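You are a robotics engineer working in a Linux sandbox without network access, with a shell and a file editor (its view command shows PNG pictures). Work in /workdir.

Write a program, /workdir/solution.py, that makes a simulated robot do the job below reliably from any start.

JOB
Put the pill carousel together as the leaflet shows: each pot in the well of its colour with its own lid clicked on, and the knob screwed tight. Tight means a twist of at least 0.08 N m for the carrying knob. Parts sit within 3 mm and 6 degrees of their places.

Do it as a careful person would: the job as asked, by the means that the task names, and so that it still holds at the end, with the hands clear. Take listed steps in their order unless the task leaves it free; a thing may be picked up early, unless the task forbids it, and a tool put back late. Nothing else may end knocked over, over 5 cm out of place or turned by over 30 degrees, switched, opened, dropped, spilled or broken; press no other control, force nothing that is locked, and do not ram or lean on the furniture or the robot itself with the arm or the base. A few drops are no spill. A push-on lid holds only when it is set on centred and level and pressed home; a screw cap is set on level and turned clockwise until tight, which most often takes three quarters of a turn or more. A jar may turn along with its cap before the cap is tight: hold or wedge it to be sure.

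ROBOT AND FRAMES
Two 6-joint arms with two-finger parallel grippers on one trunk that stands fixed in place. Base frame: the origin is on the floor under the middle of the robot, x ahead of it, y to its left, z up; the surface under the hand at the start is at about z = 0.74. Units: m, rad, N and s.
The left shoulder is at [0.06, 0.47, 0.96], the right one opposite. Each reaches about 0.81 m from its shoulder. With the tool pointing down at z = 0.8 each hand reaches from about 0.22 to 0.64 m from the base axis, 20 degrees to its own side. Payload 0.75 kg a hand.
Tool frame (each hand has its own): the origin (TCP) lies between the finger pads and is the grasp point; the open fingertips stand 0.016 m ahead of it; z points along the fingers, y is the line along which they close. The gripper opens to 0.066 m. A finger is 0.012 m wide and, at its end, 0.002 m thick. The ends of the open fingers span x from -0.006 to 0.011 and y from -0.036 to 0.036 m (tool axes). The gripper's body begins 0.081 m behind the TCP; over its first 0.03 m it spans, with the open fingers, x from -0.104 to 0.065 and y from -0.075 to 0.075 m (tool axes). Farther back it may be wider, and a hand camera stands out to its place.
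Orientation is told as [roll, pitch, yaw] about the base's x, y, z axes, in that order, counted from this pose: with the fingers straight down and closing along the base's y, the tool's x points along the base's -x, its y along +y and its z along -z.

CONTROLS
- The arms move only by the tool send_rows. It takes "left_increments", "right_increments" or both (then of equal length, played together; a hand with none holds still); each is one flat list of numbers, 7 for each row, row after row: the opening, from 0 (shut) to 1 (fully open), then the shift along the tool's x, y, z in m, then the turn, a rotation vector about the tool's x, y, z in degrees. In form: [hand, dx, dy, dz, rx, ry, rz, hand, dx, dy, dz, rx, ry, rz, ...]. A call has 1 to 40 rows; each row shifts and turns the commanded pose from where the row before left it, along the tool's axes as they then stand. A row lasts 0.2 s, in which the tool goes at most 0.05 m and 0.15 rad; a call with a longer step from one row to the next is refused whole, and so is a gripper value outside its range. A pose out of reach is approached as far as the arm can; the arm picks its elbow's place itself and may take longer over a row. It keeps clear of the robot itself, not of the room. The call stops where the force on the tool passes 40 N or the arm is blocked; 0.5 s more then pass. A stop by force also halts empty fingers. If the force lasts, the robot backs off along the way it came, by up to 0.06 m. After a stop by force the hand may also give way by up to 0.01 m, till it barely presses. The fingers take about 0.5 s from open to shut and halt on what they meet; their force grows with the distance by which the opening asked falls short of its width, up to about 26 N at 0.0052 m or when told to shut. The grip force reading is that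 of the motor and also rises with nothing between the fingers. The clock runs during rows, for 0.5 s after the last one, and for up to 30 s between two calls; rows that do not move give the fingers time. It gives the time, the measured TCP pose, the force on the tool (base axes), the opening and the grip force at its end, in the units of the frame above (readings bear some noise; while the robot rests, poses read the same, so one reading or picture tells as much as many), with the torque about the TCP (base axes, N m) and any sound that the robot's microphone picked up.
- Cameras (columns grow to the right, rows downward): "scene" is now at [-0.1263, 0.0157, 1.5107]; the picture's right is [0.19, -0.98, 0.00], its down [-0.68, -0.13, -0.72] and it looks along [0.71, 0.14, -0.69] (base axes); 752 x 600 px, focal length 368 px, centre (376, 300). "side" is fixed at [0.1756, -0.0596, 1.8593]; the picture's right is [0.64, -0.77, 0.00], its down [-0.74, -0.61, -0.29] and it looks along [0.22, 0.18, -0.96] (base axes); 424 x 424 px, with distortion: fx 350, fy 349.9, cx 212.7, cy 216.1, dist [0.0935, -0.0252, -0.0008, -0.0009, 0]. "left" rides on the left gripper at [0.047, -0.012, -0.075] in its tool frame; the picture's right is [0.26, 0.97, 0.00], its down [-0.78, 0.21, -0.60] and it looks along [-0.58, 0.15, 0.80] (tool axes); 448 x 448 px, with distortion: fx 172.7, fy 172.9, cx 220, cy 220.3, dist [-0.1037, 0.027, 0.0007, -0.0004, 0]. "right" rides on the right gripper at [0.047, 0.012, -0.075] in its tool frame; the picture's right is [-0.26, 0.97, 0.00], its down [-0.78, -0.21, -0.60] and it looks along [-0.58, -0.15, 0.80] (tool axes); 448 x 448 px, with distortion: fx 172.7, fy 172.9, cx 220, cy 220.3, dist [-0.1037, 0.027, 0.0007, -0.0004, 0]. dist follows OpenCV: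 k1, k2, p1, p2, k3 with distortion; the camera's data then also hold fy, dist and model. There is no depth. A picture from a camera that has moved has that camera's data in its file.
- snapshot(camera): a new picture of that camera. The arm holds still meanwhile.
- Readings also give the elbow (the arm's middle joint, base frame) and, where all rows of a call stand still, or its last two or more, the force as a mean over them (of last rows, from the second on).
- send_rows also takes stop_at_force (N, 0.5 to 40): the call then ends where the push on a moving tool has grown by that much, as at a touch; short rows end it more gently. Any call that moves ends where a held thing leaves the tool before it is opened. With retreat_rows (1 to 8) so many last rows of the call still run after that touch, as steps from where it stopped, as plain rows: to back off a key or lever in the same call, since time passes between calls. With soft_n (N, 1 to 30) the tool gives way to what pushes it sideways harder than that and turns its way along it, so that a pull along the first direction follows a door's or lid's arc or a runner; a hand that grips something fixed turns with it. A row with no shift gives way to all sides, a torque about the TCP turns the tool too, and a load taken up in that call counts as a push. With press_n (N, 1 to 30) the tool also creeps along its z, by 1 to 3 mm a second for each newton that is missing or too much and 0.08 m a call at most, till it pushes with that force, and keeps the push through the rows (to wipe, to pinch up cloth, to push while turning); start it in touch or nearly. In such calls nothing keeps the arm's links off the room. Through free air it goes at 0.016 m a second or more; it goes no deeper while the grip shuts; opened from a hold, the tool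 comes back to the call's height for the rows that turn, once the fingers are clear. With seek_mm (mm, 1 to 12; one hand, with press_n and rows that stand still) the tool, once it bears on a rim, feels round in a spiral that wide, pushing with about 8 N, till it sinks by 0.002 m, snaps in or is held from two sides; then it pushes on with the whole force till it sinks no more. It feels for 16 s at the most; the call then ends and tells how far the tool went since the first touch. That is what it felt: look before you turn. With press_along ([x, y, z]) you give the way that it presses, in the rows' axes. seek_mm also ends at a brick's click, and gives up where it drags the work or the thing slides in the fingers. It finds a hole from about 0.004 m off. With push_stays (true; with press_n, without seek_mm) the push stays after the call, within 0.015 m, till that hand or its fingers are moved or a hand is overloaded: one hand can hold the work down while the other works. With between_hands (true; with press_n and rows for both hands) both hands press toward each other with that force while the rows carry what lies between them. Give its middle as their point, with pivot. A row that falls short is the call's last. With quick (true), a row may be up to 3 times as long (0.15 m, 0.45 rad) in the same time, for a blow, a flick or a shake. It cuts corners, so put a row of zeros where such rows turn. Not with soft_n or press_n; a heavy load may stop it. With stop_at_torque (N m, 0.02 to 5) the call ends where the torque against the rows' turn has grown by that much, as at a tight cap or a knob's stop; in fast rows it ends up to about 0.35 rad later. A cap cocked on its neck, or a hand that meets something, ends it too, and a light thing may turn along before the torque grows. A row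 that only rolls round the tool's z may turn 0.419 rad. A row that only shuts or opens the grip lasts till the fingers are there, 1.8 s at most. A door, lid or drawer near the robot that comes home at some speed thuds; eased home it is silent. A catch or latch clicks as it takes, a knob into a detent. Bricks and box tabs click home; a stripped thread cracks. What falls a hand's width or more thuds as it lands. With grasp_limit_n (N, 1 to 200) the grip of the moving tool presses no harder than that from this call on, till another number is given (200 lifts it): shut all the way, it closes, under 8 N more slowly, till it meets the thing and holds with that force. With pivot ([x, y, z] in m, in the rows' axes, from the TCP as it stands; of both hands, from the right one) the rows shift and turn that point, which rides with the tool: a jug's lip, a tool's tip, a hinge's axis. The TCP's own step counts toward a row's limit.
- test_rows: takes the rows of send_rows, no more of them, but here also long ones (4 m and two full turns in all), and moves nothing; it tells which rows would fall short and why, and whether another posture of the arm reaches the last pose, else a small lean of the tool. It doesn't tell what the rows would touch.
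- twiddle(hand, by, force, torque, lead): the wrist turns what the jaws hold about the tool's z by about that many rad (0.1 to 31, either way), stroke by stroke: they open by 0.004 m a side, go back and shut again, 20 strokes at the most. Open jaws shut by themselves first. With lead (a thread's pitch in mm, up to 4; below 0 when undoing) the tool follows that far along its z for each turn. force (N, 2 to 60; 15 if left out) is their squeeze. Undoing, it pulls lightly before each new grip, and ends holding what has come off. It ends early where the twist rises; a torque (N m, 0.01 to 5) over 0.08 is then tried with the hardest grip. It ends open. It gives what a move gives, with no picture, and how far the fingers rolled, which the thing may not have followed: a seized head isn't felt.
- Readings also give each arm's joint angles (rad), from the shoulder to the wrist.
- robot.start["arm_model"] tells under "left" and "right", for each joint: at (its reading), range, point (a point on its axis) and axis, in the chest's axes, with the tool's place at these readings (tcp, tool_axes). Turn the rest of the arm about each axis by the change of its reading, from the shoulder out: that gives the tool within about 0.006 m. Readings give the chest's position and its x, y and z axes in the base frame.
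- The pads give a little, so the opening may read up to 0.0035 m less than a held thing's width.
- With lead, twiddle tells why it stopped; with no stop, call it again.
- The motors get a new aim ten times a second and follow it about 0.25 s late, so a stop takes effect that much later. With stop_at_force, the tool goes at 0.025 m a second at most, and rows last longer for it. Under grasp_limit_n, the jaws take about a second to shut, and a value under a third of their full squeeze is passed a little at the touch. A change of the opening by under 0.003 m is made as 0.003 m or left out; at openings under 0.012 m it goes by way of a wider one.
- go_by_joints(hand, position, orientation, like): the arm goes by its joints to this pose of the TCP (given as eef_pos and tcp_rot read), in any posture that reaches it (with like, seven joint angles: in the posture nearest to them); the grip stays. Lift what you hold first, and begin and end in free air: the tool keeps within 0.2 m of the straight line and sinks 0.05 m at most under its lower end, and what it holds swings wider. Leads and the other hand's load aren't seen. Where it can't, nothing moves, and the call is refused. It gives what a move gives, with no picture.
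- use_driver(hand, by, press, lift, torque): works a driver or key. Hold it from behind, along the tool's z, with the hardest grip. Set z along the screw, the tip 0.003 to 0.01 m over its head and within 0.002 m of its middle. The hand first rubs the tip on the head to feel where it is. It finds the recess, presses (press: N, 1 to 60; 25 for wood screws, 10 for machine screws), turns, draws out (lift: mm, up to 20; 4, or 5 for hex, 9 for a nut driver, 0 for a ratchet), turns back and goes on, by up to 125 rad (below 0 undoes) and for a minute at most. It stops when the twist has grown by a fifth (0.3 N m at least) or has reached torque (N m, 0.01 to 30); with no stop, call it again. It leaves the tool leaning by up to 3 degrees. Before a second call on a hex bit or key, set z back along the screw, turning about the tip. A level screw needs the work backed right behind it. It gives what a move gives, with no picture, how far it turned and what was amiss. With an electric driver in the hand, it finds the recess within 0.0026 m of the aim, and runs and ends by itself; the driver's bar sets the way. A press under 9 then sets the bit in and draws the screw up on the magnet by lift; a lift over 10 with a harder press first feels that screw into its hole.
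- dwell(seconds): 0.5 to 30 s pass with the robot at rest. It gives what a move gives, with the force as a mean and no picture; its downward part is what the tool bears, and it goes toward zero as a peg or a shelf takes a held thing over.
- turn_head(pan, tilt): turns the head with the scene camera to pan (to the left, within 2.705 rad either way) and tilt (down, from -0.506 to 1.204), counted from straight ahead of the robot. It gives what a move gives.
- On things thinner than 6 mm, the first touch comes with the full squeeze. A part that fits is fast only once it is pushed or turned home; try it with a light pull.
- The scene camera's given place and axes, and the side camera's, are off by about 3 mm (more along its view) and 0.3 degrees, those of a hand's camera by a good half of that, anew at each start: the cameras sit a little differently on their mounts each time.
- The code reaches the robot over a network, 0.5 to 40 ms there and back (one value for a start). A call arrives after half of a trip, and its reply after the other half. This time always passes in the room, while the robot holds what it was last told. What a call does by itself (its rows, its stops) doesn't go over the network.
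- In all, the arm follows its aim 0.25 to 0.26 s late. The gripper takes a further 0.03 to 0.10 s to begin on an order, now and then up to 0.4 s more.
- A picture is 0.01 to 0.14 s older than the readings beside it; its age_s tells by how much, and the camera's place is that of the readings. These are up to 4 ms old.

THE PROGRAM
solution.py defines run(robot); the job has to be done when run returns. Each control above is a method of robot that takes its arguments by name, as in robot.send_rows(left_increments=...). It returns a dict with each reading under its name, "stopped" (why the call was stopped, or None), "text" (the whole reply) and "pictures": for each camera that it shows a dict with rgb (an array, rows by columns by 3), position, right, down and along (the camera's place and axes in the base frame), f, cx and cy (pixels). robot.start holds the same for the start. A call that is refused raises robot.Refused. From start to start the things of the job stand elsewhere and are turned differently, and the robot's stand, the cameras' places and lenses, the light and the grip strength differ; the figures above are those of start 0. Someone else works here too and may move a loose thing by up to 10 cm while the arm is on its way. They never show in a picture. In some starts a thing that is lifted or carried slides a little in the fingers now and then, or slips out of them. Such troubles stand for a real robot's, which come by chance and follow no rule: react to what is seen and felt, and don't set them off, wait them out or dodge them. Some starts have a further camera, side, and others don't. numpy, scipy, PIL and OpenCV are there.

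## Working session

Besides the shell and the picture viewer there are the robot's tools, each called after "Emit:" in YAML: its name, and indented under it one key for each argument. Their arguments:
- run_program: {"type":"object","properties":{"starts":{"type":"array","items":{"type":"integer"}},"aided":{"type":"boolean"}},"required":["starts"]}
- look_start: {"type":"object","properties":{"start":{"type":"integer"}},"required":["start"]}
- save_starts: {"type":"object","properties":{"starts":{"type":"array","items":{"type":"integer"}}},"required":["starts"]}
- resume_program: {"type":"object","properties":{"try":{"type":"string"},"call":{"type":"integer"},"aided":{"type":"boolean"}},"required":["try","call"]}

Start 0 reads:
t: 0.0
left_eef_pos: [0.3713, 0.1893, 1.0121]
left_tcp_rot: [0.009, 0.012, -0.004]
left_wrist_force: [-0.6, 0.7, -0.9]
left_moment: [-0.04, -0.05, 0.01]
left_finger_gap: 0.066
left_gripper_force: 0.1
left_joint angles: [0.733, 0.22, 0.0, 1.445, 0.002, 1.492, 0.73]
left_elbow: [0.1519, 0.3869, 1.24]
right_eef_pos: [0.2821, -0.0578, 1.0634]
right_tcp_rot: [-0.014, 0.011, 0.005]
right_wrist_force: [0.4, -0.2, 0.1]
right_moment: [-0.02, -0.01, -0.03]
right_finger_gap: 0.066
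right_gripper_force: 0.1
right_joint angles: [1.075, 0.419, 0.0, 0.972, 0.003, 1.768, 1.07]
right_elbow: [0.144, -0.315, 1.2099]
chest position: [-0.0001, -0.0002, 0.9599]
chest axes: [[1.0, 0.0, 0.0], [0.0, 1.0, 0.0], [0.0, 0.0, 1.0]]
head pan, tilt: [0.194, 0.764]
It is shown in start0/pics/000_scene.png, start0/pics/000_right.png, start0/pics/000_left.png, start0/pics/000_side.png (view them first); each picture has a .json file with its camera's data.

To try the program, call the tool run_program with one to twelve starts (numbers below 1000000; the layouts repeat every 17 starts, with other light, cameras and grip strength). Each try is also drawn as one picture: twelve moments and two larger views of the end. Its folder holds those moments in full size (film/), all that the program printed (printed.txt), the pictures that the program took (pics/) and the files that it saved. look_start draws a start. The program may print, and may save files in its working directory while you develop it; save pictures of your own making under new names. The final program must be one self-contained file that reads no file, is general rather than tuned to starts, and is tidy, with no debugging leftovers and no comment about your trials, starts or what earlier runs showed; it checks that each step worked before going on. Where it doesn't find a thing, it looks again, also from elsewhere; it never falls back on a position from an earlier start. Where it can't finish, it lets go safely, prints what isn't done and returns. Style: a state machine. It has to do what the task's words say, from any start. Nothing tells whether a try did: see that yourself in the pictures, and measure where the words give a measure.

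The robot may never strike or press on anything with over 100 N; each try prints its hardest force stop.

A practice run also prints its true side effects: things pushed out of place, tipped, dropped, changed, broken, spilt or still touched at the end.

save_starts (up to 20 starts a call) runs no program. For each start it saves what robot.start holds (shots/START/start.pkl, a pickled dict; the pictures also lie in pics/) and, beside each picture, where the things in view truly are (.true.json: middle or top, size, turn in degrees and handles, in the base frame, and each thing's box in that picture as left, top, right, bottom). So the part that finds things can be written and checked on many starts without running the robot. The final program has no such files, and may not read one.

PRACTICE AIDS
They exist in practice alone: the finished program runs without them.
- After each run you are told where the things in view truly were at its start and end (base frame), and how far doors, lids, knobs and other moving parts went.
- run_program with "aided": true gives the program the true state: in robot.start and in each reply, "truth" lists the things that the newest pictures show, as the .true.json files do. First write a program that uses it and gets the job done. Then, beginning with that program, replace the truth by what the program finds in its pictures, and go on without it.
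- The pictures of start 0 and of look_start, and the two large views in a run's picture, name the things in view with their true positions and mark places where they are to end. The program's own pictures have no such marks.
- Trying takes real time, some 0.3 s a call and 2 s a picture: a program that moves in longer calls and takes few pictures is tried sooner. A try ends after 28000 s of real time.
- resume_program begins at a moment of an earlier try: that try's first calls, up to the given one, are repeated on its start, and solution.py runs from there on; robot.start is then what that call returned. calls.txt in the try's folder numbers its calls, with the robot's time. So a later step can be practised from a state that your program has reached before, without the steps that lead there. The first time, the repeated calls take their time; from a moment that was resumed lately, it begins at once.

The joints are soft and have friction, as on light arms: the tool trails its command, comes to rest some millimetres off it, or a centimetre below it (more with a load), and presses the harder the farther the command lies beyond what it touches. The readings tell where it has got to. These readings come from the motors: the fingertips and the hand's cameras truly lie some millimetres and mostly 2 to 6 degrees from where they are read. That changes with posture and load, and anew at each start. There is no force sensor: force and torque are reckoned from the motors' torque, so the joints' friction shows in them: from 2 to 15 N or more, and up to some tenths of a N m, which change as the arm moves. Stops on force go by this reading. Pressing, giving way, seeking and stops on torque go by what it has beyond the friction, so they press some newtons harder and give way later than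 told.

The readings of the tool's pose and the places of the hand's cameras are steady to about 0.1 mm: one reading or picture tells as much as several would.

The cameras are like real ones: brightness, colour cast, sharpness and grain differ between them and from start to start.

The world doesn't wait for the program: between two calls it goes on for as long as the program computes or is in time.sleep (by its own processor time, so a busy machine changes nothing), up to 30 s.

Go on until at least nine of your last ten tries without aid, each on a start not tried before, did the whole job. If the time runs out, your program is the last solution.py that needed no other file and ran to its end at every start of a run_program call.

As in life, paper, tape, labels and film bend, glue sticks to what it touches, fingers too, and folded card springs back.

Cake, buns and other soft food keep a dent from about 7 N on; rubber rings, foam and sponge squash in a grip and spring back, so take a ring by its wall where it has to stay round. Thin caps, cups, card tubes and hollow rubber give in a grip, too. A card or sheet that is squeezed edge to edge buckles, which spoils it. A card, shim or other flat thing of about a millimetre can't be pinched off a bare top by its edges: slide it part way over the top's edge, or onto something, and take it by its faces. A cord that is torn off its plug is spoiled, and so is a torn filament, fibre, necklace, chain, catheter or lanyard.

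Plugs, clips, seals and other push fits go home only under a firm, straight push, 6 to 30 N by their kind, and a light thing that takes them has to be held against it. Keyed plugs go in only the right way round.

```bash
cd /workdir; ls -laR . | head -50; cat start0/pics/*.json; nproc; free -g; python3 -c "import numpy, scipy, cv2, PIL, sys; print(sys.version, numpy.__version__, scipy.__version__, cv2.__version__)"
```

```text
.:
total 16
drwxr-xr-x  4 agent agent 4096 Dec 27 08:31 .
drwxr-xr-x 22 root  root  4096 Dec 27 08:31 ..
drwxr-xr-x  2 agent agent 4096 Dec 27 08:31 pics
drwxr-xr-x  3 agent agent 4096 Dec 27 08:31 start0

./pics:
total 8
drwxr-xr-x 2 agent agent 4096 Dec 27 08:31 .
drwxr-xr-x 4 agent agent 4096 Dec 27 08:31 ..

./start0:
total 12
drwxr-xr-x 3 agent agent 4096 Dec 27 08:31 .
drwxr-xr-x 4 agent agent 4096 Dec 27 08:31 ..
drwxr-xr-x 2 agent agent 4096 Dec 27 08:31 pics

./start0/pics:
total 1612
drwxr-xr-x 2 agent agent   4096 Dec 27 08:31 .
drwxr-xr-x 3 agent agent   4096 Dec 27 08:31 ..
-rw-r--r-- 1 agent agent    276 Jan  1  1970 000_left.json
-rw-r--r-- 1 agent agent 319420 Jan  1  1970 000_left.png
-rw-r--r-- 1 agent agent    274 Jan  1  1970 000_right.json
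-rw-r--r-- 1 agent agent 298982 Jan  1  1970 000_right.png
-rw-r--r-- 1 agent agent    198 Jan  1  1970 000_scene.json
-rw-r--r-- 1 agent agent 660761 Jan  1  1970 000_scene.png
-rw-r--r-- 1 agent agent    279 Jan  1  1970 000_side.json
-rw-r--r-- 1 agent agent 343663 Jan  1  1970 000_side.png
{"position": [0.3258, 0.1757, 1.0867], "right": [-0.2537, 0.9672, 0.0109], "down": [0.7828, 0.1987, 0.5898], "along": [0.5683, 0.1581, -0.8075], "f": 172.7, "cx": 220.0, "cy": 220.3, "fy": 172.9, "dist": [-0.1037, 0.027, 0.0007, -0.0004, 0], "model": "radial", "age_s": 0.038}{"position": [0.2353, -0.0441, 1.138], "right": [0.2497, 0.9682, -0.0168], "down": [0.7828, -0.1916, 0.592], "along": [0.57, -0.161, -0.8058], "f": 172.7, "cx": 220.0, "cy": 220.3, "fy": 172.9, "dist": [-0.1037, 0.027, 0.0007, -0.0004, 0], "model": "radial", "age_s": 0.038}{"position": [-0.1263, 0.0157, 1.5107], "right": [0.192, -0.9814, 0.0], "down": [-0.6794, -0.1329, -0.7216], "along": [0.7082, 0.1385, -0.6923], "f": 367.9, "cx": 376.0, "cy": 300.0, "age_s": 0.028}{"position": [0.1756, -0.0596, 1.8593], "right": [0.6353, -0.7722, 0.0], "down": [-0.7391, -0.6081, -0.2898], "along": [0.2238, 0.1841, -0.9571], "f": 350.0, "cx": 212.7, "cy": 216.1, "fy": 349.9, "dist": [0.0935, -0.0252, -0.0008, -0.0009, 0], "model": "radial", "age_s": 0.061}2
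               total        used        free      shared  buff/cache   available
Mem:               3           0           3           0           0           3
Swap:              0           0           0
3.13.15 (main, Aug  5 2026, 12:25:43) [GCC 15.3.0] 2.3.5 1.16.1 4.12.0
```

View /workdir/start0/pics/000_scene.png

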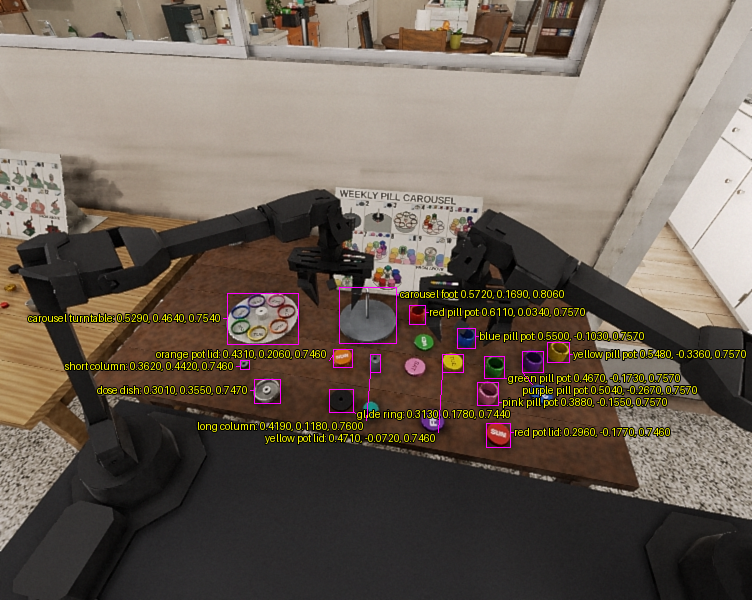

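View /workdir/start0/pics/000_right.png

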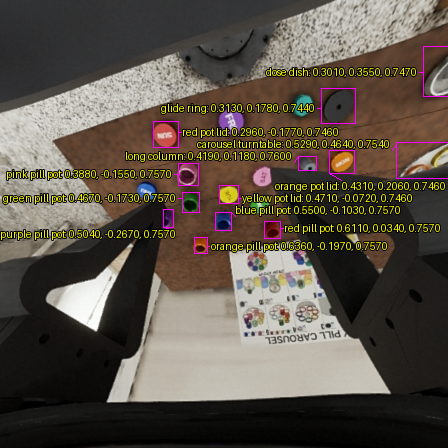

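View /workdir/start0/pics/000_left.png

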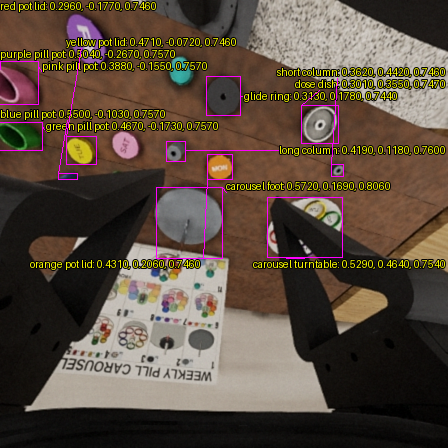

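View /workdir/start0/pics/000_side.png

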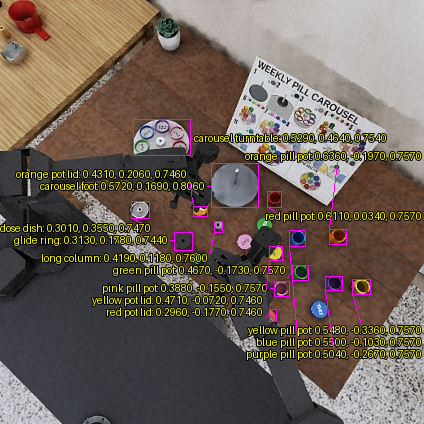

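Emit:
save_starts:
  starts: [0,1,2,3,4,5,6,7,8,9,10,11,12,13,14,15,16]

```text
shots/0: start.pkl, pics/000_scene.true.json, pics/000_right.true.json, pics/000_left.true.json, pics/000_side.true.json
shots/1: start.pkl, pics/000_scene.true.json, pics/000_right.true.json, pics/000_left.true.json, pics/000_side.true.json
shots/2: start.pkl, pics/000_scene.true.json, pics/000_right.true.json, pics/000_left.true.json, pics/000_side.true.json
shots/3: start.pkl, pics/000_scene.true.json, pics/000_right.true.json, pics/000_left.true.json, pics/000_side.true.json
shots/4: start.pkl, pics/000_scene.true.json, pics/000_right.true.json, pics/000_left.true.json, pics/000_side.true.json
shots/5: start.pkl, pics/000_scene.true.json, pics/000_right.true.json, pics/000_left.true.json, pics/000_side.true.json
shots/6: start.pkl, pics/000_scene.true.json, pics/000_right.true.json, pics/000_left.true.json, pics/000_side.true.json
shots/7: start.pkl, pics/000_scene.true.json, pics/000_right.true.json, pics/000_left.true.json, pics/000_side.true.json
shots/8: start.pkl, pics/000_scene.true.json, pics/000_right.true.json, pics/000_left.true.json, pics/000_side.true.json
shots/9: start.pkl, pics/000_scene.true.json, pics/000_right.true.json, pics/000_left.true.json, pics/000_side.true.json
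shots/10: start.pkl, pics/000_scene.true.json, pics/000_right.true.json, pics/000_left.true.json, pics/000_side.true.json
shots/11: start.pkl, pics/000_scene.true.json, pics/000_right.true.json, pics/000_left.true.json, pics/000_side.true.json
shots/12: start.pkl, pics/000_scene.true.json, pics/000_right.true.json, pics/000_left.true.json, pics/000_side.true.json
shots/13: start.pkl, pics/000_scene.true.json, pics/000_right.true.json, pics/000_left.true.json, pics/000_side.true.json
shots/14: start.pkl, pics/000_scene.true.json, pics/000_right.true.json, pics/000_left.true.json, pics/000_side.true.json
shots/15: start.pkl, pics/000_scene.true.json, pics/000_right.true.json, pics/000_left.true.json, pics/000_side.true.json
shots/16: start.pkl, pics/000_scene.true.json, pics/000_right.true.json, pics/000_left.true.json, pics/000_side.true.json
```

```bash
cd /workdir; ls shots/0 shots/0/pics; cat shots/0/pics/000_scene.true.json; echo; python3 -c "
import pickle
d=pickle.load(open('shots/0/start.pkl','rb'))
for k,v in d.items():
    if k=='pictures':
        for c,p in v.items(): print(c,{a:(b if a!='rgb' else b.shape) for a,b in p.items()})
    else: print(k,repr(v))
"
```

```text
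shots/0:
pics
start.pkl

shots/0/pics:
000_left.json
000_left.png
000_left.true.json
000_right.json
000_right.png
000_right.true.json
000_scene.json
000_scene.png
000_scene.true.json
000_side.json
000_side.png
000_side.true.json
{"time_s": 0.0, "things": [{"name": "carousel foot", "centre": [0.572, 0.169, 0.806], "size": [0.16, 0.16, 0.131], "yaw": -93.0, "tilt": 0, "foot_top_z": [0.74, 0.871], "box": [339, 287, 396, 343]}, {"name": "glide ring", "centre": [0.313, 0.178, 0.744], "size": [0.056, 0.055, 0.008], "yaw": -175.0, "tilt": 0, "foot_top_z": [0.74, 0.748], "box": [329, 389, 353, 412]}, {"name": "carousel turntable", "centre": [0.529, 0.464, 0.754], "size": [0.196, 0.196, 0.028], "yaw": 25.0, "tilt": 0, "foot_top_z": [0.74, 0.768], "box": [227, 293, 298, 344]}, {"name": "red pill pot", "centre": [0.611, 0.034, 0.757], "size": [0.042, 0.041, 0.034], "yaw": -143.0, "tilt": 0, "foot_top_z": [0.74, 0.774], "box": [409, 305, 425, 324]}, {"name": "orange pill pot", "centre": [0.636, -0.197, 0.757], "size": [0.042, 0.041, 0.034], "yaw": 158.0, "tilt": 0, "foot_top_z": [0.74, 0.774]}, {"name": "yellow pill pot", "centre": [0.548, -0.336, 0.757], "size": [0.042, 0.041, 0.034], "yaw": 40.0, "tilt": 0, "foot_top_z": [0.74, 0.774], "box": [547, 342, 569, 362]}, {"name": "green pill pot", "centre": [0.467, -0.173, 0.757], "size": [0.042, 0.041, 0.034], "yaw": 159.0, "tilt": 0, "foot_top_z": [0.74, 0.774], "box": [484, 356, 504, 378]}, {"name": "blue pill pot", "centre": [0.55, -0.103, 0.757], "size": [0.042, 0.041, 0.034], "yaw": -104.0, "tilt": 0, "foot_top_z": [0.74, 0.774], "box": [457, 328, 475, 348]}, {"name": "purple pill pot", "centre": [0.504, -0.267, 0.757], "size": [0.042, 0.041, 0.034], "yaw": 89.0, "tilt": 0, "foot_top_z": [0.74, 0.774], "box": [522, 351, 543, 372]},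 {"name": "pink pill pot", "centre": [0.388, -0.155, 0.757], "size": [0.042, 0.041, 0.034], "yaw": -149.0, "tilt": 0, "foot_top_z": [0.74, 0.774], "box": [477, 382, 498, 405]}, {"name": "long column", "centre": [0.419, 0.118, 0.76], "size": [0.026, 0.025, 0.04], "yaw": -154.0, "tilt": 0, "foot_top_z": [0.74, 0.78], "box": [370, 354, 380, 372]}, {"name": "dose dish", "centre": [0.301, 0.355, 0.747], "size": [0.058, 0.058, 0.014], "yaw": 174.0, "tilt": 0, "foot_top_z": [0.74, 0.754], "box": [254, 379, 280, 403]}, {"name": "short column", "centre": [0.362, 0.442, 0.746], "size": [0.02, 0.019, 0.012], "yaw": -116.0, "tilt": 0, "foot_top_z": [0.74, 0.752], "box": [240, 360, 249, 369]}, {"name": "red pot lid", "centre": [0.296, -0.177, 0.746], "size": [0.049, 0.049, 0.012], "yaw": -99.0, "tilt": 0, "foot_top_z": [0.74, 0.751], "box": [486, 423, 510, 447]}, {"name": "orange pot lid", "centre": [0.431, 0.206, 0.746], "size": [0.049, 0.049, 0.012], "yaw": 116.0, "tilt": 0, "foot_top_z": [0.74, 0.751], "box": [333, 349, 352, 367]}, {"name": "yellow pot lid", "centre": [0.471, -0.072, 0.746], "size": [0.049, 0.049, 0.012], "yaw": -162.0, "tilt": 0, "foot_top_z": [0.74, 0.751], "box": [442, 354, 463, 372]}]}
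stopped None
text 't: 0.0\nleft_eef_pos: [0.3713, 0.1893, 1.0121]\nleft_tcp_rot: [0.009, 0.012, -0.004]\nleft_wrist_force: [-0.6, 0.7, -0.9]\nleft_moment: [-0.04, -0.05, 0.01]\nleft_finger_gap: 0.066\nleft_gripper_force: 0.1\nleft_joint angles: [0.733, 0.22, 0.0, 1.445, 0.002, 1.492, 0.73]\nleft_elbow: [0.1519, 0.3869, 1.24]\nright_eef_pos: [0.2821, -0.0578, 1.0634]\nright_tcp_rot: [-0.014, 0.011, 0.005]\nright_wrist_force: [0.4, -0.2, 0.1]\nright_moment: [-0.02, -0.01, -0.03]\nright_finger_gap: 0.066\nright_gripper_force: 0.1\nright_joint angles: [1.075, 0.419, 0.0, 0.972, 0.003, 1.768, 1.07]\nright_elbow: [0.144, -0.315, 1.2099]\nchest position: [-0.0001, -0.0002, 0.9599]\nchest axes: [[1.0, 0.0, 0.0], [0.0, 1.0, 0.0], [0.0, 0.0, 1.0]]\nhead pan, tilt: [0.194, 0.764]'
t 0.0
left_eef_pos [0.3713, 0.1893, 1.0121]
left_tcp_rot [0.009, 0.012, -0.004]
left_wrist_force [-0.6, 0.7, -0.9]
left_moment [-0.04, -0.05, 0.01]
left_finger_gap 0.066
left_gripper_force 0.1
left_joint angles [0.733, 0.22, 0.0, 1.445, 0.002, 1.492, 0.73]
left_elbow [0.1519, 0.3869, 1.24]
right_eef_pos [0.2821, -0.0578, 1.0634]
right_tcp_rot [-0.014, 0.011, 0.005]
right_wrist_force [0.4, -0.2, 0.1]
right_moment [-0.02, -0.01, -0.03]
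right_finger_gap 0.066
right_gripper_force 0.1
right_joint angles [1.075, 0.419, 0.0, 0.972, 0.003, 1.768, 1.07]
right_elbow [0.144, -0.315, 1.2099]
chest position [-0.0001, -0.0002, 0.9599]
chest axes [[1.0, 0.0, 0.0], [0.0, 1.0, 0.0], [0.0, 0.0, 1.0]]
head pan, tilt [0.194, 0.764]
scene {'position': array([-0.1263,  0.0157,  1.5107]), 'right': array([ 0.192 , -0.9814,  0.    ]), 'down': array([-0.6794, -0.1329, -0.7216]), 'along': array([ 0.7082,  0.1385, -0.6923]), 'f': 367.9, 'cx': 376.0, 'cy': 300.0, 'age_s': 0.028, 'rgb': (600, 752, 3)}
right {'position': array([ 0.2353, -0.0441,  1.138 ]), 'right': array([ 0.2497,  0.9682, -0.0168]), 'down': array([ 0.7828, -0.1916,  0.592 ]), 'along': array([ 0.57  , -0.161 , -0.8058]), 'f': 172.7, 'cx': 220.0, 'cy': 220.3, 'fy': 172.9, 'dist': array([-0.1037,  0.027 ,  0.0007, -0.0004,  0.    ]), 'model': 'radial', 'age_s': 0.038, 'rgb': (448, 448, 3)}
left {'position': array([0.3258, 0.1757, 1.0867]), 'right': array([-0.2537,  0.9672,  0.0109]), 'down': array([0.7828, 0.1987, 0.5898]), 'along': array([ 0.5683,  0.1581, -0.8075]), 'f': 172.7, 'cx': 220.0, 'cy': 220.3, 'fy': 172.9, 'dist': array([-0.1037,  0.027 ,  0.0007, -0.0004,  0.    ]), 'model': 'radial', 'age_s': 0.038, 'rgb': (448, 448, 3)}
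side {'position': array([ 0.1756, -0.0596,  1.8593]), 'right': array([ 0.6353, -0.7722,  0.    ]), 'down': array([-0.7391, -0.6081, -0.2898]), 'along': array([ 0.2238,  0.1841, -0.9571]), 'f': 350.0, 'cx': 212.7, 'cy': 216.1, 'fy': 349.9, 'dist': array([ 0.0935, -0.0252, -0.0008, -0.0009,  0.    ]), 'model': 'radial', 'age_s': 0.061, 'rgb': (424, 424, 3)}
arm_model {'left': {'at': [0.73304, 0.21974, 0.0, 1.44478, 0.00175, 1.49243, 0.72902], 'range': [[-3.05433, 3.05433], [-1.81514, 1.22173], [0.0, 0.0], [0.03491, 3.10669], [-3.05433, 3.05433], [-1.8326, 2.19911], [-3.05433, 3.05433]], 'point': [[0.06, 0.47, -0.048], [0.06, 0.47, 0.0], [0.06, 0.47, 0.0], [0.1518, 0.3873, 0.2798], [0.2998, 0.2541, 0.2611], [0.3738, 0.1875, 0.2517], [0.3724, 0.1884, 0.147]], 'axis': [[0.0, 0.0, -1.0], [0.6691, 0.7431, 0.0], [0.0, 0.0, 0.0], [0.6691, 0.7431, 0.0], [-0.7399, 0.6662, 0.0936], [0.669, 0.7432, -0.0017], [0.0126, -0.0091, 0.9999]], 'slides': [False, False, False, False, False, False, False], 'tcp': [0.3713, 0.1893, 0.052], 'tool_axes': [[-0.9999, 0.0031, 0.0118], [0.0032, 1.0, 0.009], [-0.0118, 0.0091, -0.9999]]}, 'right': {'at': [1.07495, 0.41975, 0.0, 0.97197, 0.00349, 1.76784, 1.06919], 'range': [[-3.05433, 3.05433], [-1.81514, 1.22173], [0.0, 0.0], [0.03491, 3.10669], [-3.05433, 3.05433], [-1.8326, 2.19911], [-3.05433, 3.05433]], 'point': [[0.06, -0.47, -0.0481], [0.06, -0.47, 0.0], [0.06, -0.47, 0.0], [0.144, -0.3146, 0.2497], [0.2377, -0.1415, 0.2853], [0.2845, -0.055, 0.3032], [0.2833, -0.0565, 0.1984]], 'axis': [[0.0, 0.0, 1.0], [-0.8796, 0.4758, 0.0], [0.0, 0.0, 0.0], [-0.8796, 0.4758, 0.0], [0.4681, 0.8655, 0.1782], [-0.8799, 0.4752, 0.0035], [-0.0116, -0.0142, -0.9998]], 'slides': [False, False, False, False, False, False, False], 'tcp': [0.2822, -0.0578, 0.1034], 'tool_axes':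 [[-0.9999, -0.0057, 0.0109], [-0.0058, 0.9999, -0.0141], [-0.0108, -0.0142, -0.9998]]}}
```

```bash
cd /workdir; python3 -c "
import json,glob
for s in range(17):
    T={}
    for f in glob.glob(f'shots/{s}/pics/*.true.json'):
        for t in json.load(open(f))['things']:
            T[t['name']]=t
    print('--- start',s,len(T))
    for n,t in sorted(T.items()):
        print('  %-22s'%n,t['centre'],t['size'],t['yaw'],t['tilt'],t['foot_top_z'],{k:v for k,v in t.items() if k not in ('name','centre','size','yaw','tilt','foot_top_z','box')})
" | head -120
python3 -c "
import cv2,numpy as np
ims=[cv2.imread(f'/workdir/shots/{s}/pics/000_scene.png') for s in range(17)]
print([i.shape for i in ims])
for k in range(0,16,4):
    g=np.vstack([np.hstack(ims[k:k+2]),np.hstack(ims[k+2:k+4])])
    cv2.imwrite(f'/workdir/pics/g{k}.png',g)
"
```

```text
--- start 0 16
  blue pill pot          [0.55, -0.103, 0.757] [0.042, 0.041, 0.034] -104.0 0 [0.74, 0.774] {}
  carousel foot          [0.572, 0.169, 0.806] [0.16, 0.16, 0.131] -93.0 0 [0.74, 0.871] {}
  carousel turntable     [0.529, 0.464, 0.754] [0.196, 0.196, 0.028] 25.0 0 [0.74, 0.768] {}
  dose dish              [0.301, 0.355, 0.747] [0.058, 0.058, 0.014] 174.0 0 [0.74, 0.754] {}
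  glide ring             [0.313, 0.178, 0.744] [0.056, 0.055, 0.008] -175.0 0 [0.74, 0.748] {}
  green pill pot         [0.467, -0.173, 0.757] [0.042, 0.041, 0.034] 159.0 0 [0.74, 0.774] {}
  long column            [0.419, 0.118, 0.76] [0.026, 0.025, 0.04] -154.0 0 [0.74, 0.78] {}
  orange pill pot        [0.636, -0.197, 0.757] [0.042, 0.041, 0.034] 158.0 0 [0.74, 0.774] {}
  orange pot lid         [0.431, 0.206, 0.746] [0.049, 0.049, 0.012] 116.0 0 [0.74, 0.751] {}
  pink pill pot          [0.388, -0.155, 0.757] [0.042, 0.041, 0.034] -149.0 0 [0.74, 0.774] {}
  purple pill pot        [0.504, -0.267, 0.757] [0.042, 0.041, 0.034] 89.0 0 [0.74, 0.774] {}
  red pill pot           [0.611, 0.034, 0.757] [0.042, 0.041, 0.034] -143.0 0 [0.74, 0.774] {}
  red pot lid            [0.296, -0.177, 0.746] [0.049, 0.049, 0.012] -99.0 0 [0.74, 0.751] {}
  short column           [0.362, 0.442, 0.746] [0.02, 0.019, 0.012] -116.0 0 [0.74, 0.752] {}
  yellow pill pot        [0.548, -0.336, 0.757] [0.042, 0.041, 0.034] 40.0 0 [0.74, 0.774] {}
  yellow pot lid         [0.471, -0.072, 0.746] [0.049, 0.049, 0.012] -162.0 0 [0.74, 0.751] {}
--- start 1 16
  blue pill pot          [0.652, -0.332, 0.757] [0.042, 0.041, 0.034] -30.0 0 [0.74, 0.774] {}
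  carousel foot          [0.531, 0.031, 0.806] [0.16, 0.16, 0.131] 19.0 0 [0.74, 0.871] {}
  carousel turntable     [0.518, 0.302, 0.754] [0.196, 0.196, 0.028] 19.0 0 [0.74, 0.768] {}
  dose dish              [0.298, 0.228, 0.747] [0.058, 0.058, 0.014] -86.0 0 [0.74, 0.754] {}
  glide ring             [0.319, 0.056, 0.744] [0.056, 0.055, 0.008] 123.0 0 [0.74, 0.748] {}
  green pill pot         [0.343, -0.06, 0.757] [0.042, 0.041, 0.034] 58.0 0 [0.74, 0.774] {}
  long column            [0.344, 0.145, 0.76] [0.026, 0.025, 0.04] -91.0 0 [0.74, 0.78] {}
  orange pill pot        [0.622, -0.188, 0.757] [0.042, 0.041, 0.034] 5.0 0 [0.74, 0.774] {}
  orange pot lid         [0.411, -0.272, 0.746] [0.049, 0.049, 0.012] -65.0 0 [0.74, 0.751] {}
  pink pill pot          [0.489, -0.239, 0.757] [0.042, 0.041, 0.034] 47.0 0 [0.74, 0.774] {}
  purple pill pot        [0.573, -0.373, 0.757] [0.042, 0.041, 0.034] -67.0 0 [0.74, 0.774] {}
  red pill pot           [0.55, -0.172, 0.757] [0.042, 0.041, 0.034] -87.0 0 [0.74, 0.774] {}
  red pot lid            [0.309, -0.283, 0.746] [0.049, 0.049, 0.012] -82.0 0 [0.74, 0.751] {}
  short column           [0.331, 0.411, 0.746] [0.02, 0.019, 0.012] -78.0 0 [0.74, 0.752] {}
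  yellow pill pot        [0.333, -0.421, 0.757] [0.042, 0.041, 0.034] 102.0 0 [0.74, 0.774] {}
  yellow pot lid         [0.325, -0.161, 0.746] [0.049, 0.049, 0.012] 67.0 0 [0.74, 0.751] {}
--- start 2 16
  blue pill pot          [0.611, -0.464, 0.757] [0.042, 0.041, 0.034] 88.0 0 [0.74, 0.774] {}
  carousel foot          [0.512, -0.037, 0.806] [0.16, 0.16, 0.131] 180.0 0 [0.74, 0.871] {}
  carousel turntable     [0.532, 0.261, 0.754] [0.196, 0.196, 0.028] -91.0 0 [0.74, 0.768] {}
  dose dish              [0.343, 0.239, 0.747] [0.058, 0.058, 0.014] -108.0 0 [0.74, 0.754] {}
  glide ring             [0.42, 0.099, 0.744] [0.056, 0.055, 0.008] 5.0 0 [0.74, 0.748] {}
  green pill pot         [0.455, -0.512, 0.757] [0.042, 0.041, 0.034] -145.0 0 [0.74, 0.774] {}
  long column            [0.548, 0.081, 0.76] [0.026, 0.025, 0.04] 151.0 0 [0.74, 0.78] {}
  orange pill pot        [0.664, -0.186, 0.757] [0.042, 0.041, 0.034] 102.0 0 [0.74, 0.774] {}
  orange pot lid         [0.644, -0.285, 0.746] [0.049, 0.049, 0.012] 27.0 0 [0.74, 0.751] {}
  pink pill pot          [0.56, -0.165, 0.757] [0.042, 0.041, 0.034] 17.0 0 [0.74, 0.774] {}
  purple pill pot        [0.357, -0.431, 0.757] [0.042, 0.041, 0.034] 145.0 0 [0.74, 0.774] {}
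  red pill pot           [0.491, -0.222, 0.757] [0.042, 0.041, 0.034] -14.0 0 [0.74, 0.774] {}
  red pot lid            [0.31, -0.251, 0.746] [0.049, 0.049, 0.012] -67.0 0 [0.74, 0.751] {}
  short column           [0.467, 0.415, 0.746] [0.02, 0.019, 0.012] 80.0 0 [0.74, 0.752] {}
  yellow pill pot        [0.661, -0.397, 0.757] [0.042, 0.041, 0.034] -132.0 0 [0.74, 0.774] {}
  yellow pot lid         [0.381, -0.097, 0.746] [0.049, 0.049, 0.012] 5.0 0 [0.74, 0.751] {}
--- start 3 16
  blue pill pot          [0.521, -0.22, 0.757] [0.042, 0.041, 0.034] 17.0 0 [0.74, 0.774] {}
  carousel foot          [0.491, -0.096, 0.806] [0.16, 0.16, 0.131] -91.0 0 [0.74, 0.871] {}
  carousel turntable     [0.543, 0.2, 0.754] [0.196, 0.196, 0.028] 113.0 0 [0.74, 0.768] {}
  dose dish              [0.368, 0.123, 0.747] [0.058, 0.058, 0.014] -90.0 0 [0.74, 0.754] {}
  glide ring             [0.36, 0.035, 0.744] [0.056, 0.055, 0.008] 176.0 0 [0.74, 0.748] {}
  green pill pot         [0.523, -0.403, 0.757] [0.042, 0.041, 0.034] 100.0 0 [0.74, 0.774] {}
  long column            [0.362, -0.093, 0.76] [0.026, 0.025, 0.04] -67.0 0 [0.74, 0.78] {}
  orange pill pot        [0.443, -0.361, 0.757] [0.042, 0.041, 0.034] 173.0 0 [0.74, 0.774] {}
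  orange pot lid         [0.404, -0.438, 0.746] [0.049, 0.049, 0.012] -172.0 0 [0.74, 0.751] {}
  pink pill pot          [0.482, -0.541, 0.757] [0.042, 0.041, 0.034] -94.0 0 [0.74, 0.774] {}
  purple pill pot        [0.599, -0.228, 0.757] [0.042, 0.041, 0.034] -98.0 0 [0.74, 0.774] {}
  red pill pot           [0.631, -0.09, 0.757] [0.042, 0.041, 0.034] -173.0 0 [0.74, 0.774] {}
  red pot lid            [0.371, -0.544, 0.746] [0.049, 0.049, 0.012] -172.0 0 [0.74, 0.751] {}
  short column           [0.279, 0.34, 0.746] [0.02, 0.019, 0.012] 12.0 0 [0.74, 0.752] {}
  yellow pill pot        [0.402, -0.29, 0.757] [0.042, 0.041, 0.034] -83.0 0 [0.74, 0.774] {}
  yellow pot lid         [0.289, -0.188, 0.746] [0.049, 0.049, 0.012] 104.0 0 [0.74, 0.751] {}
--- start 4 16
  blue pill pot          [0.541, -0.344, 0.757] [0.042, 0.041, 0.034] -102.0 0 [0.74, 0.774] {}
  carousel foot          [0.436, 0.04, 0.806] [0.16, 0.16, 0.131] -97.0 0 [0.74, 0.871] {}
  carousel turntable     [0.494, 0.267, 0.754] [0.196, 0.196, 0.028] -177.0 0 [0.74, 0.768] {}
  dose dish              [0.259, 0.195, 0.747] [0.058, 0.058, 0.014] -21.0 0 [0.74, 0.754] {}
  glide ring             [0.575, -0.016, 0.744] [0.056, 0.055, 0.008] -162.0 0 [0.74, 0.748] {}
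  green pill pot         [0.365, -0.524, 0.757] [0.042, 0.041, 0.034] 67.0 0 [0.74, 0.774] {}
  long column            [0.231, 0.078, 0.76] [0.026, 0.025, 0.04] -40.0 0 [0.74, 0.78] {}
  orange pill pot        [0.443, -0.13, 0.757] [0.042, 0.041, 0.034] 34.0 0 [0.74, 0.774] {}
  orange pot lid         [0.363, -0.152, 0.746] [0.049, 0.049, 0.012] 80.0 0 [0.74, 0.751] {}
  pink pill pot          [0.543, -0.101, 0.757] [0.042, 0.041, 0.034] 86.0 0 [0.74, 0.774] {}
  purple pill pot        [0.373, -0.228, 0.757] [0.042, 0.041, 0.034] -93.0 0 [0.74, 0.774] {}
  red pill pot           [0.492, -0.22, 0.757] [0.042, 0.041, 0.034] -5.0 0 [0.74, 0.774] {}
  red pot lid            [0.268, -0.362, 0.746] [0.049, 0.049, 0.012] 33.0 0 [0.74, 0.751] {}
  short column           [0.322, 0.303, 0.746] [0.02, 0.019, 0.012] 108.0 0 [0.74, 0.752] {}
  yellow pill pot        [0.651, -0.251, 0.757] [0.042, 0.041, 0.034] -89.0 0 [0.74, 0.774] {}
  yellow pot lid         [0.423, -0.317, 0.746] [0.049, 0.049, 0.012] -166.0 0 [0.74, 0.751] {}
--- start 5 16
  blue pill pot          [0.681, -0.245, 0.757] [0.042, 0.041, 0.034] -64.0 0 [0.74, 0.774] {}
  carousel foot          [0.483, 0.183, 0.806] [0.16, 0.16, 0.131] -97.0 0 [0.74, 0.871] {}
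  carousel turntable     [0.556, 0.421, 0.754] [0.196, 0.196, 0.028] -64.0 0 [0.74, 0.768] {}
  dose dish              [0.352, 0.376, 0.747] [0.058, 0.058, 0.014] -5.0 0 [0.74, 0.754] {}
  glide ring             [0.35, 0.296, 0.744] [0.056, 0.055, 0.008] -87.0 0 [0.74, 0.748] {}
  green pill pot         [0.495, -0.236, 0.757] [0.042, 0.041, 0.034] -13.0 0 [0.74, 0.774] {}
  long column            [0.352, 0.072, 0.76] [0.026, 0.025, 0.04] -94.0 0 [0.74, 0.78] {}
  orange pill pot        [0.523, 0.034, 0.757] [0.042, 0.041, 0.034] -94.0 0 [0.74, 0.774] {}
  orange pot lid         [0.589, -0.064, 0.746] [0.049, 0.049, 0.012] 9.0 0 [0.74, 0.751] {}
  pink pill pot          [0.645, 0.184, 0.757] [0.042, 0.041, 0.034] 75.0 0 [0.74, 0.774] {}
  purple pill pot        [0.523, -0.044, 0.757] [0.042, 0.041, 0.034] 94.0 0 [0.74, 0.774] {}
  red pill pot           [0.699, -0.105, 0.757] [0.042, 0.041, 0.034] 23.0 0 [0.74, 0.774] {}
  red pot lid            [0.34, -0.152, 0.746] [0.049, 0.049, 0.012] -94.0 0 [0.74, 0.751] {}
  short column           [0.284, 0.369, 0.746] [0.02, 0.019, 0.012] -9.0 0 [0.74, 0.752] {}
  yellow pill pot        [0.598, -0.163, 0.757] [0.042, 0.041, 0.034] -60.0 0 [0.74, 0.774] {}
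  yellow pot lid         [0.453, -0.152, 0.746] [0.049, 0.049, 0.012] -33.0 0 [0.74, 0.751] {}
--- start 6 16
  blue pill pot          [0.455, -0.427, 0.757] [0.042, 0.041, 0.034] -105.0 0 [0.74, 0.774] {}
  carousel foot          [0.507, 0.134, 0.806] [0.16, 0.16, 0.131] 89.0 0 [0.74, 0.871] {}
  carousel turntable     [0.505, 0.364, 0.754] [0.196, 0.196, 0.028] 11.0 0 [0.74, 0.768] {}
  dose dish              [0.305, 0.253, 0.747] [0.058, 0.058, 0.014] -126.0 0 [0.74, 0.754] {}
  glide ring             [0.345, 0.146, 0.744] [0.056, 0.055, 0.008] -81.0 0 [0.74, 0.748] {}
  green pill pot         [0.617, -0.27, 0.757] [0.042, 0.041, 0.034] 40.0 0 [0.74, 0.774] {}
  long column            [0.328, 0.058, 0.76] [0.026, 0.025, 0.04] -18.0 0 [0.74, 0.78] {}
  orange pill pot        [0.635, -0.132, 0.757] [0.042, 0.041, 0.034] 170.0 0 [0.74, 0.774] {}
  orange pot lid         [0.328, -0.294, 0.746] [0.049, 0.049, 0.012] -177.0 0 [0.74, 0.751] {}
  pink pill pot          [0.563, -0.177, 0.757] [0.042, 0.041, 0.034] -16.0 0 [0.74, 0.774] {}
  purple pill pot        [0.311, -0.185, 0.757] [0.042, 0.041, 0.034] 123.0 0 [0.74, 0.774] {}
  red pill pot           [0.563, -0.014, 0.757] [0.042, 0.041, 0.034] 155.0 0 [0.74, 0.774] {}
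  red pot lid            [0.621, -0.411, 0.746] [0.049, 0.049, 0.012] -21.0 0 [0.74, 0.751] {}
  short column           [0.299, 0.375, 0.746] [0.02, 0.019, 0.012] 100.0 0 [0.74, 0.752] {}
  yellow pill pot        [0.533, -0.252, 0.757] [0.042, 0.041, 0.034] 51.0 0 [0.74, 0.774] {}
  yellow pot lid         [0.397, -0.002, 0.746] [0.049, 0.049, 0.012] -116.0 0 [0.74, 0.751] {}
--- start 7 16
[(600, 752, 3), (600, 752, 3), (600, 752, 3), (600, 752, 3), (600, 752, 3), (600, 752, 3), (600, 752, 3), (600, 752, 3), (600, 752, 3), (600, 752, 3), (600, 752, 3), (600, 752, 3), (600, 752, 3), (600, 752, 3), (600, 752, 3), (600, 752, 3), (600, 752, 3)]Traceback (most recent call last):
  File "<string>", line 10, in <module>
    print('  %-22s'%n,t['centre'],t['size'],t['yaw'],t['tilt'],t['foot_top_z'],{k:v for k,v in t.items() if k not in ('name','centre','size','yaw','tilt','foot_top_z','box')})
    ~~~~~^^^^^^^^^^^^^^^^^^^^^^^^^^^^^^^^^^^^^^^^^^^^^^^^^^^^^^^^^^^^^^^^^^^^^^^^^^^^^^^^^^^^^^^^^^^^^^^^^^^^^^^^^^^^^^^^^^^^^^^^^^^^^^^^^^^^^^^^^^^^^^^^^^^^^^^^^^^^^^^^^^^^^^
BrokenPipeError: [Errno 32] Broken pipe
```

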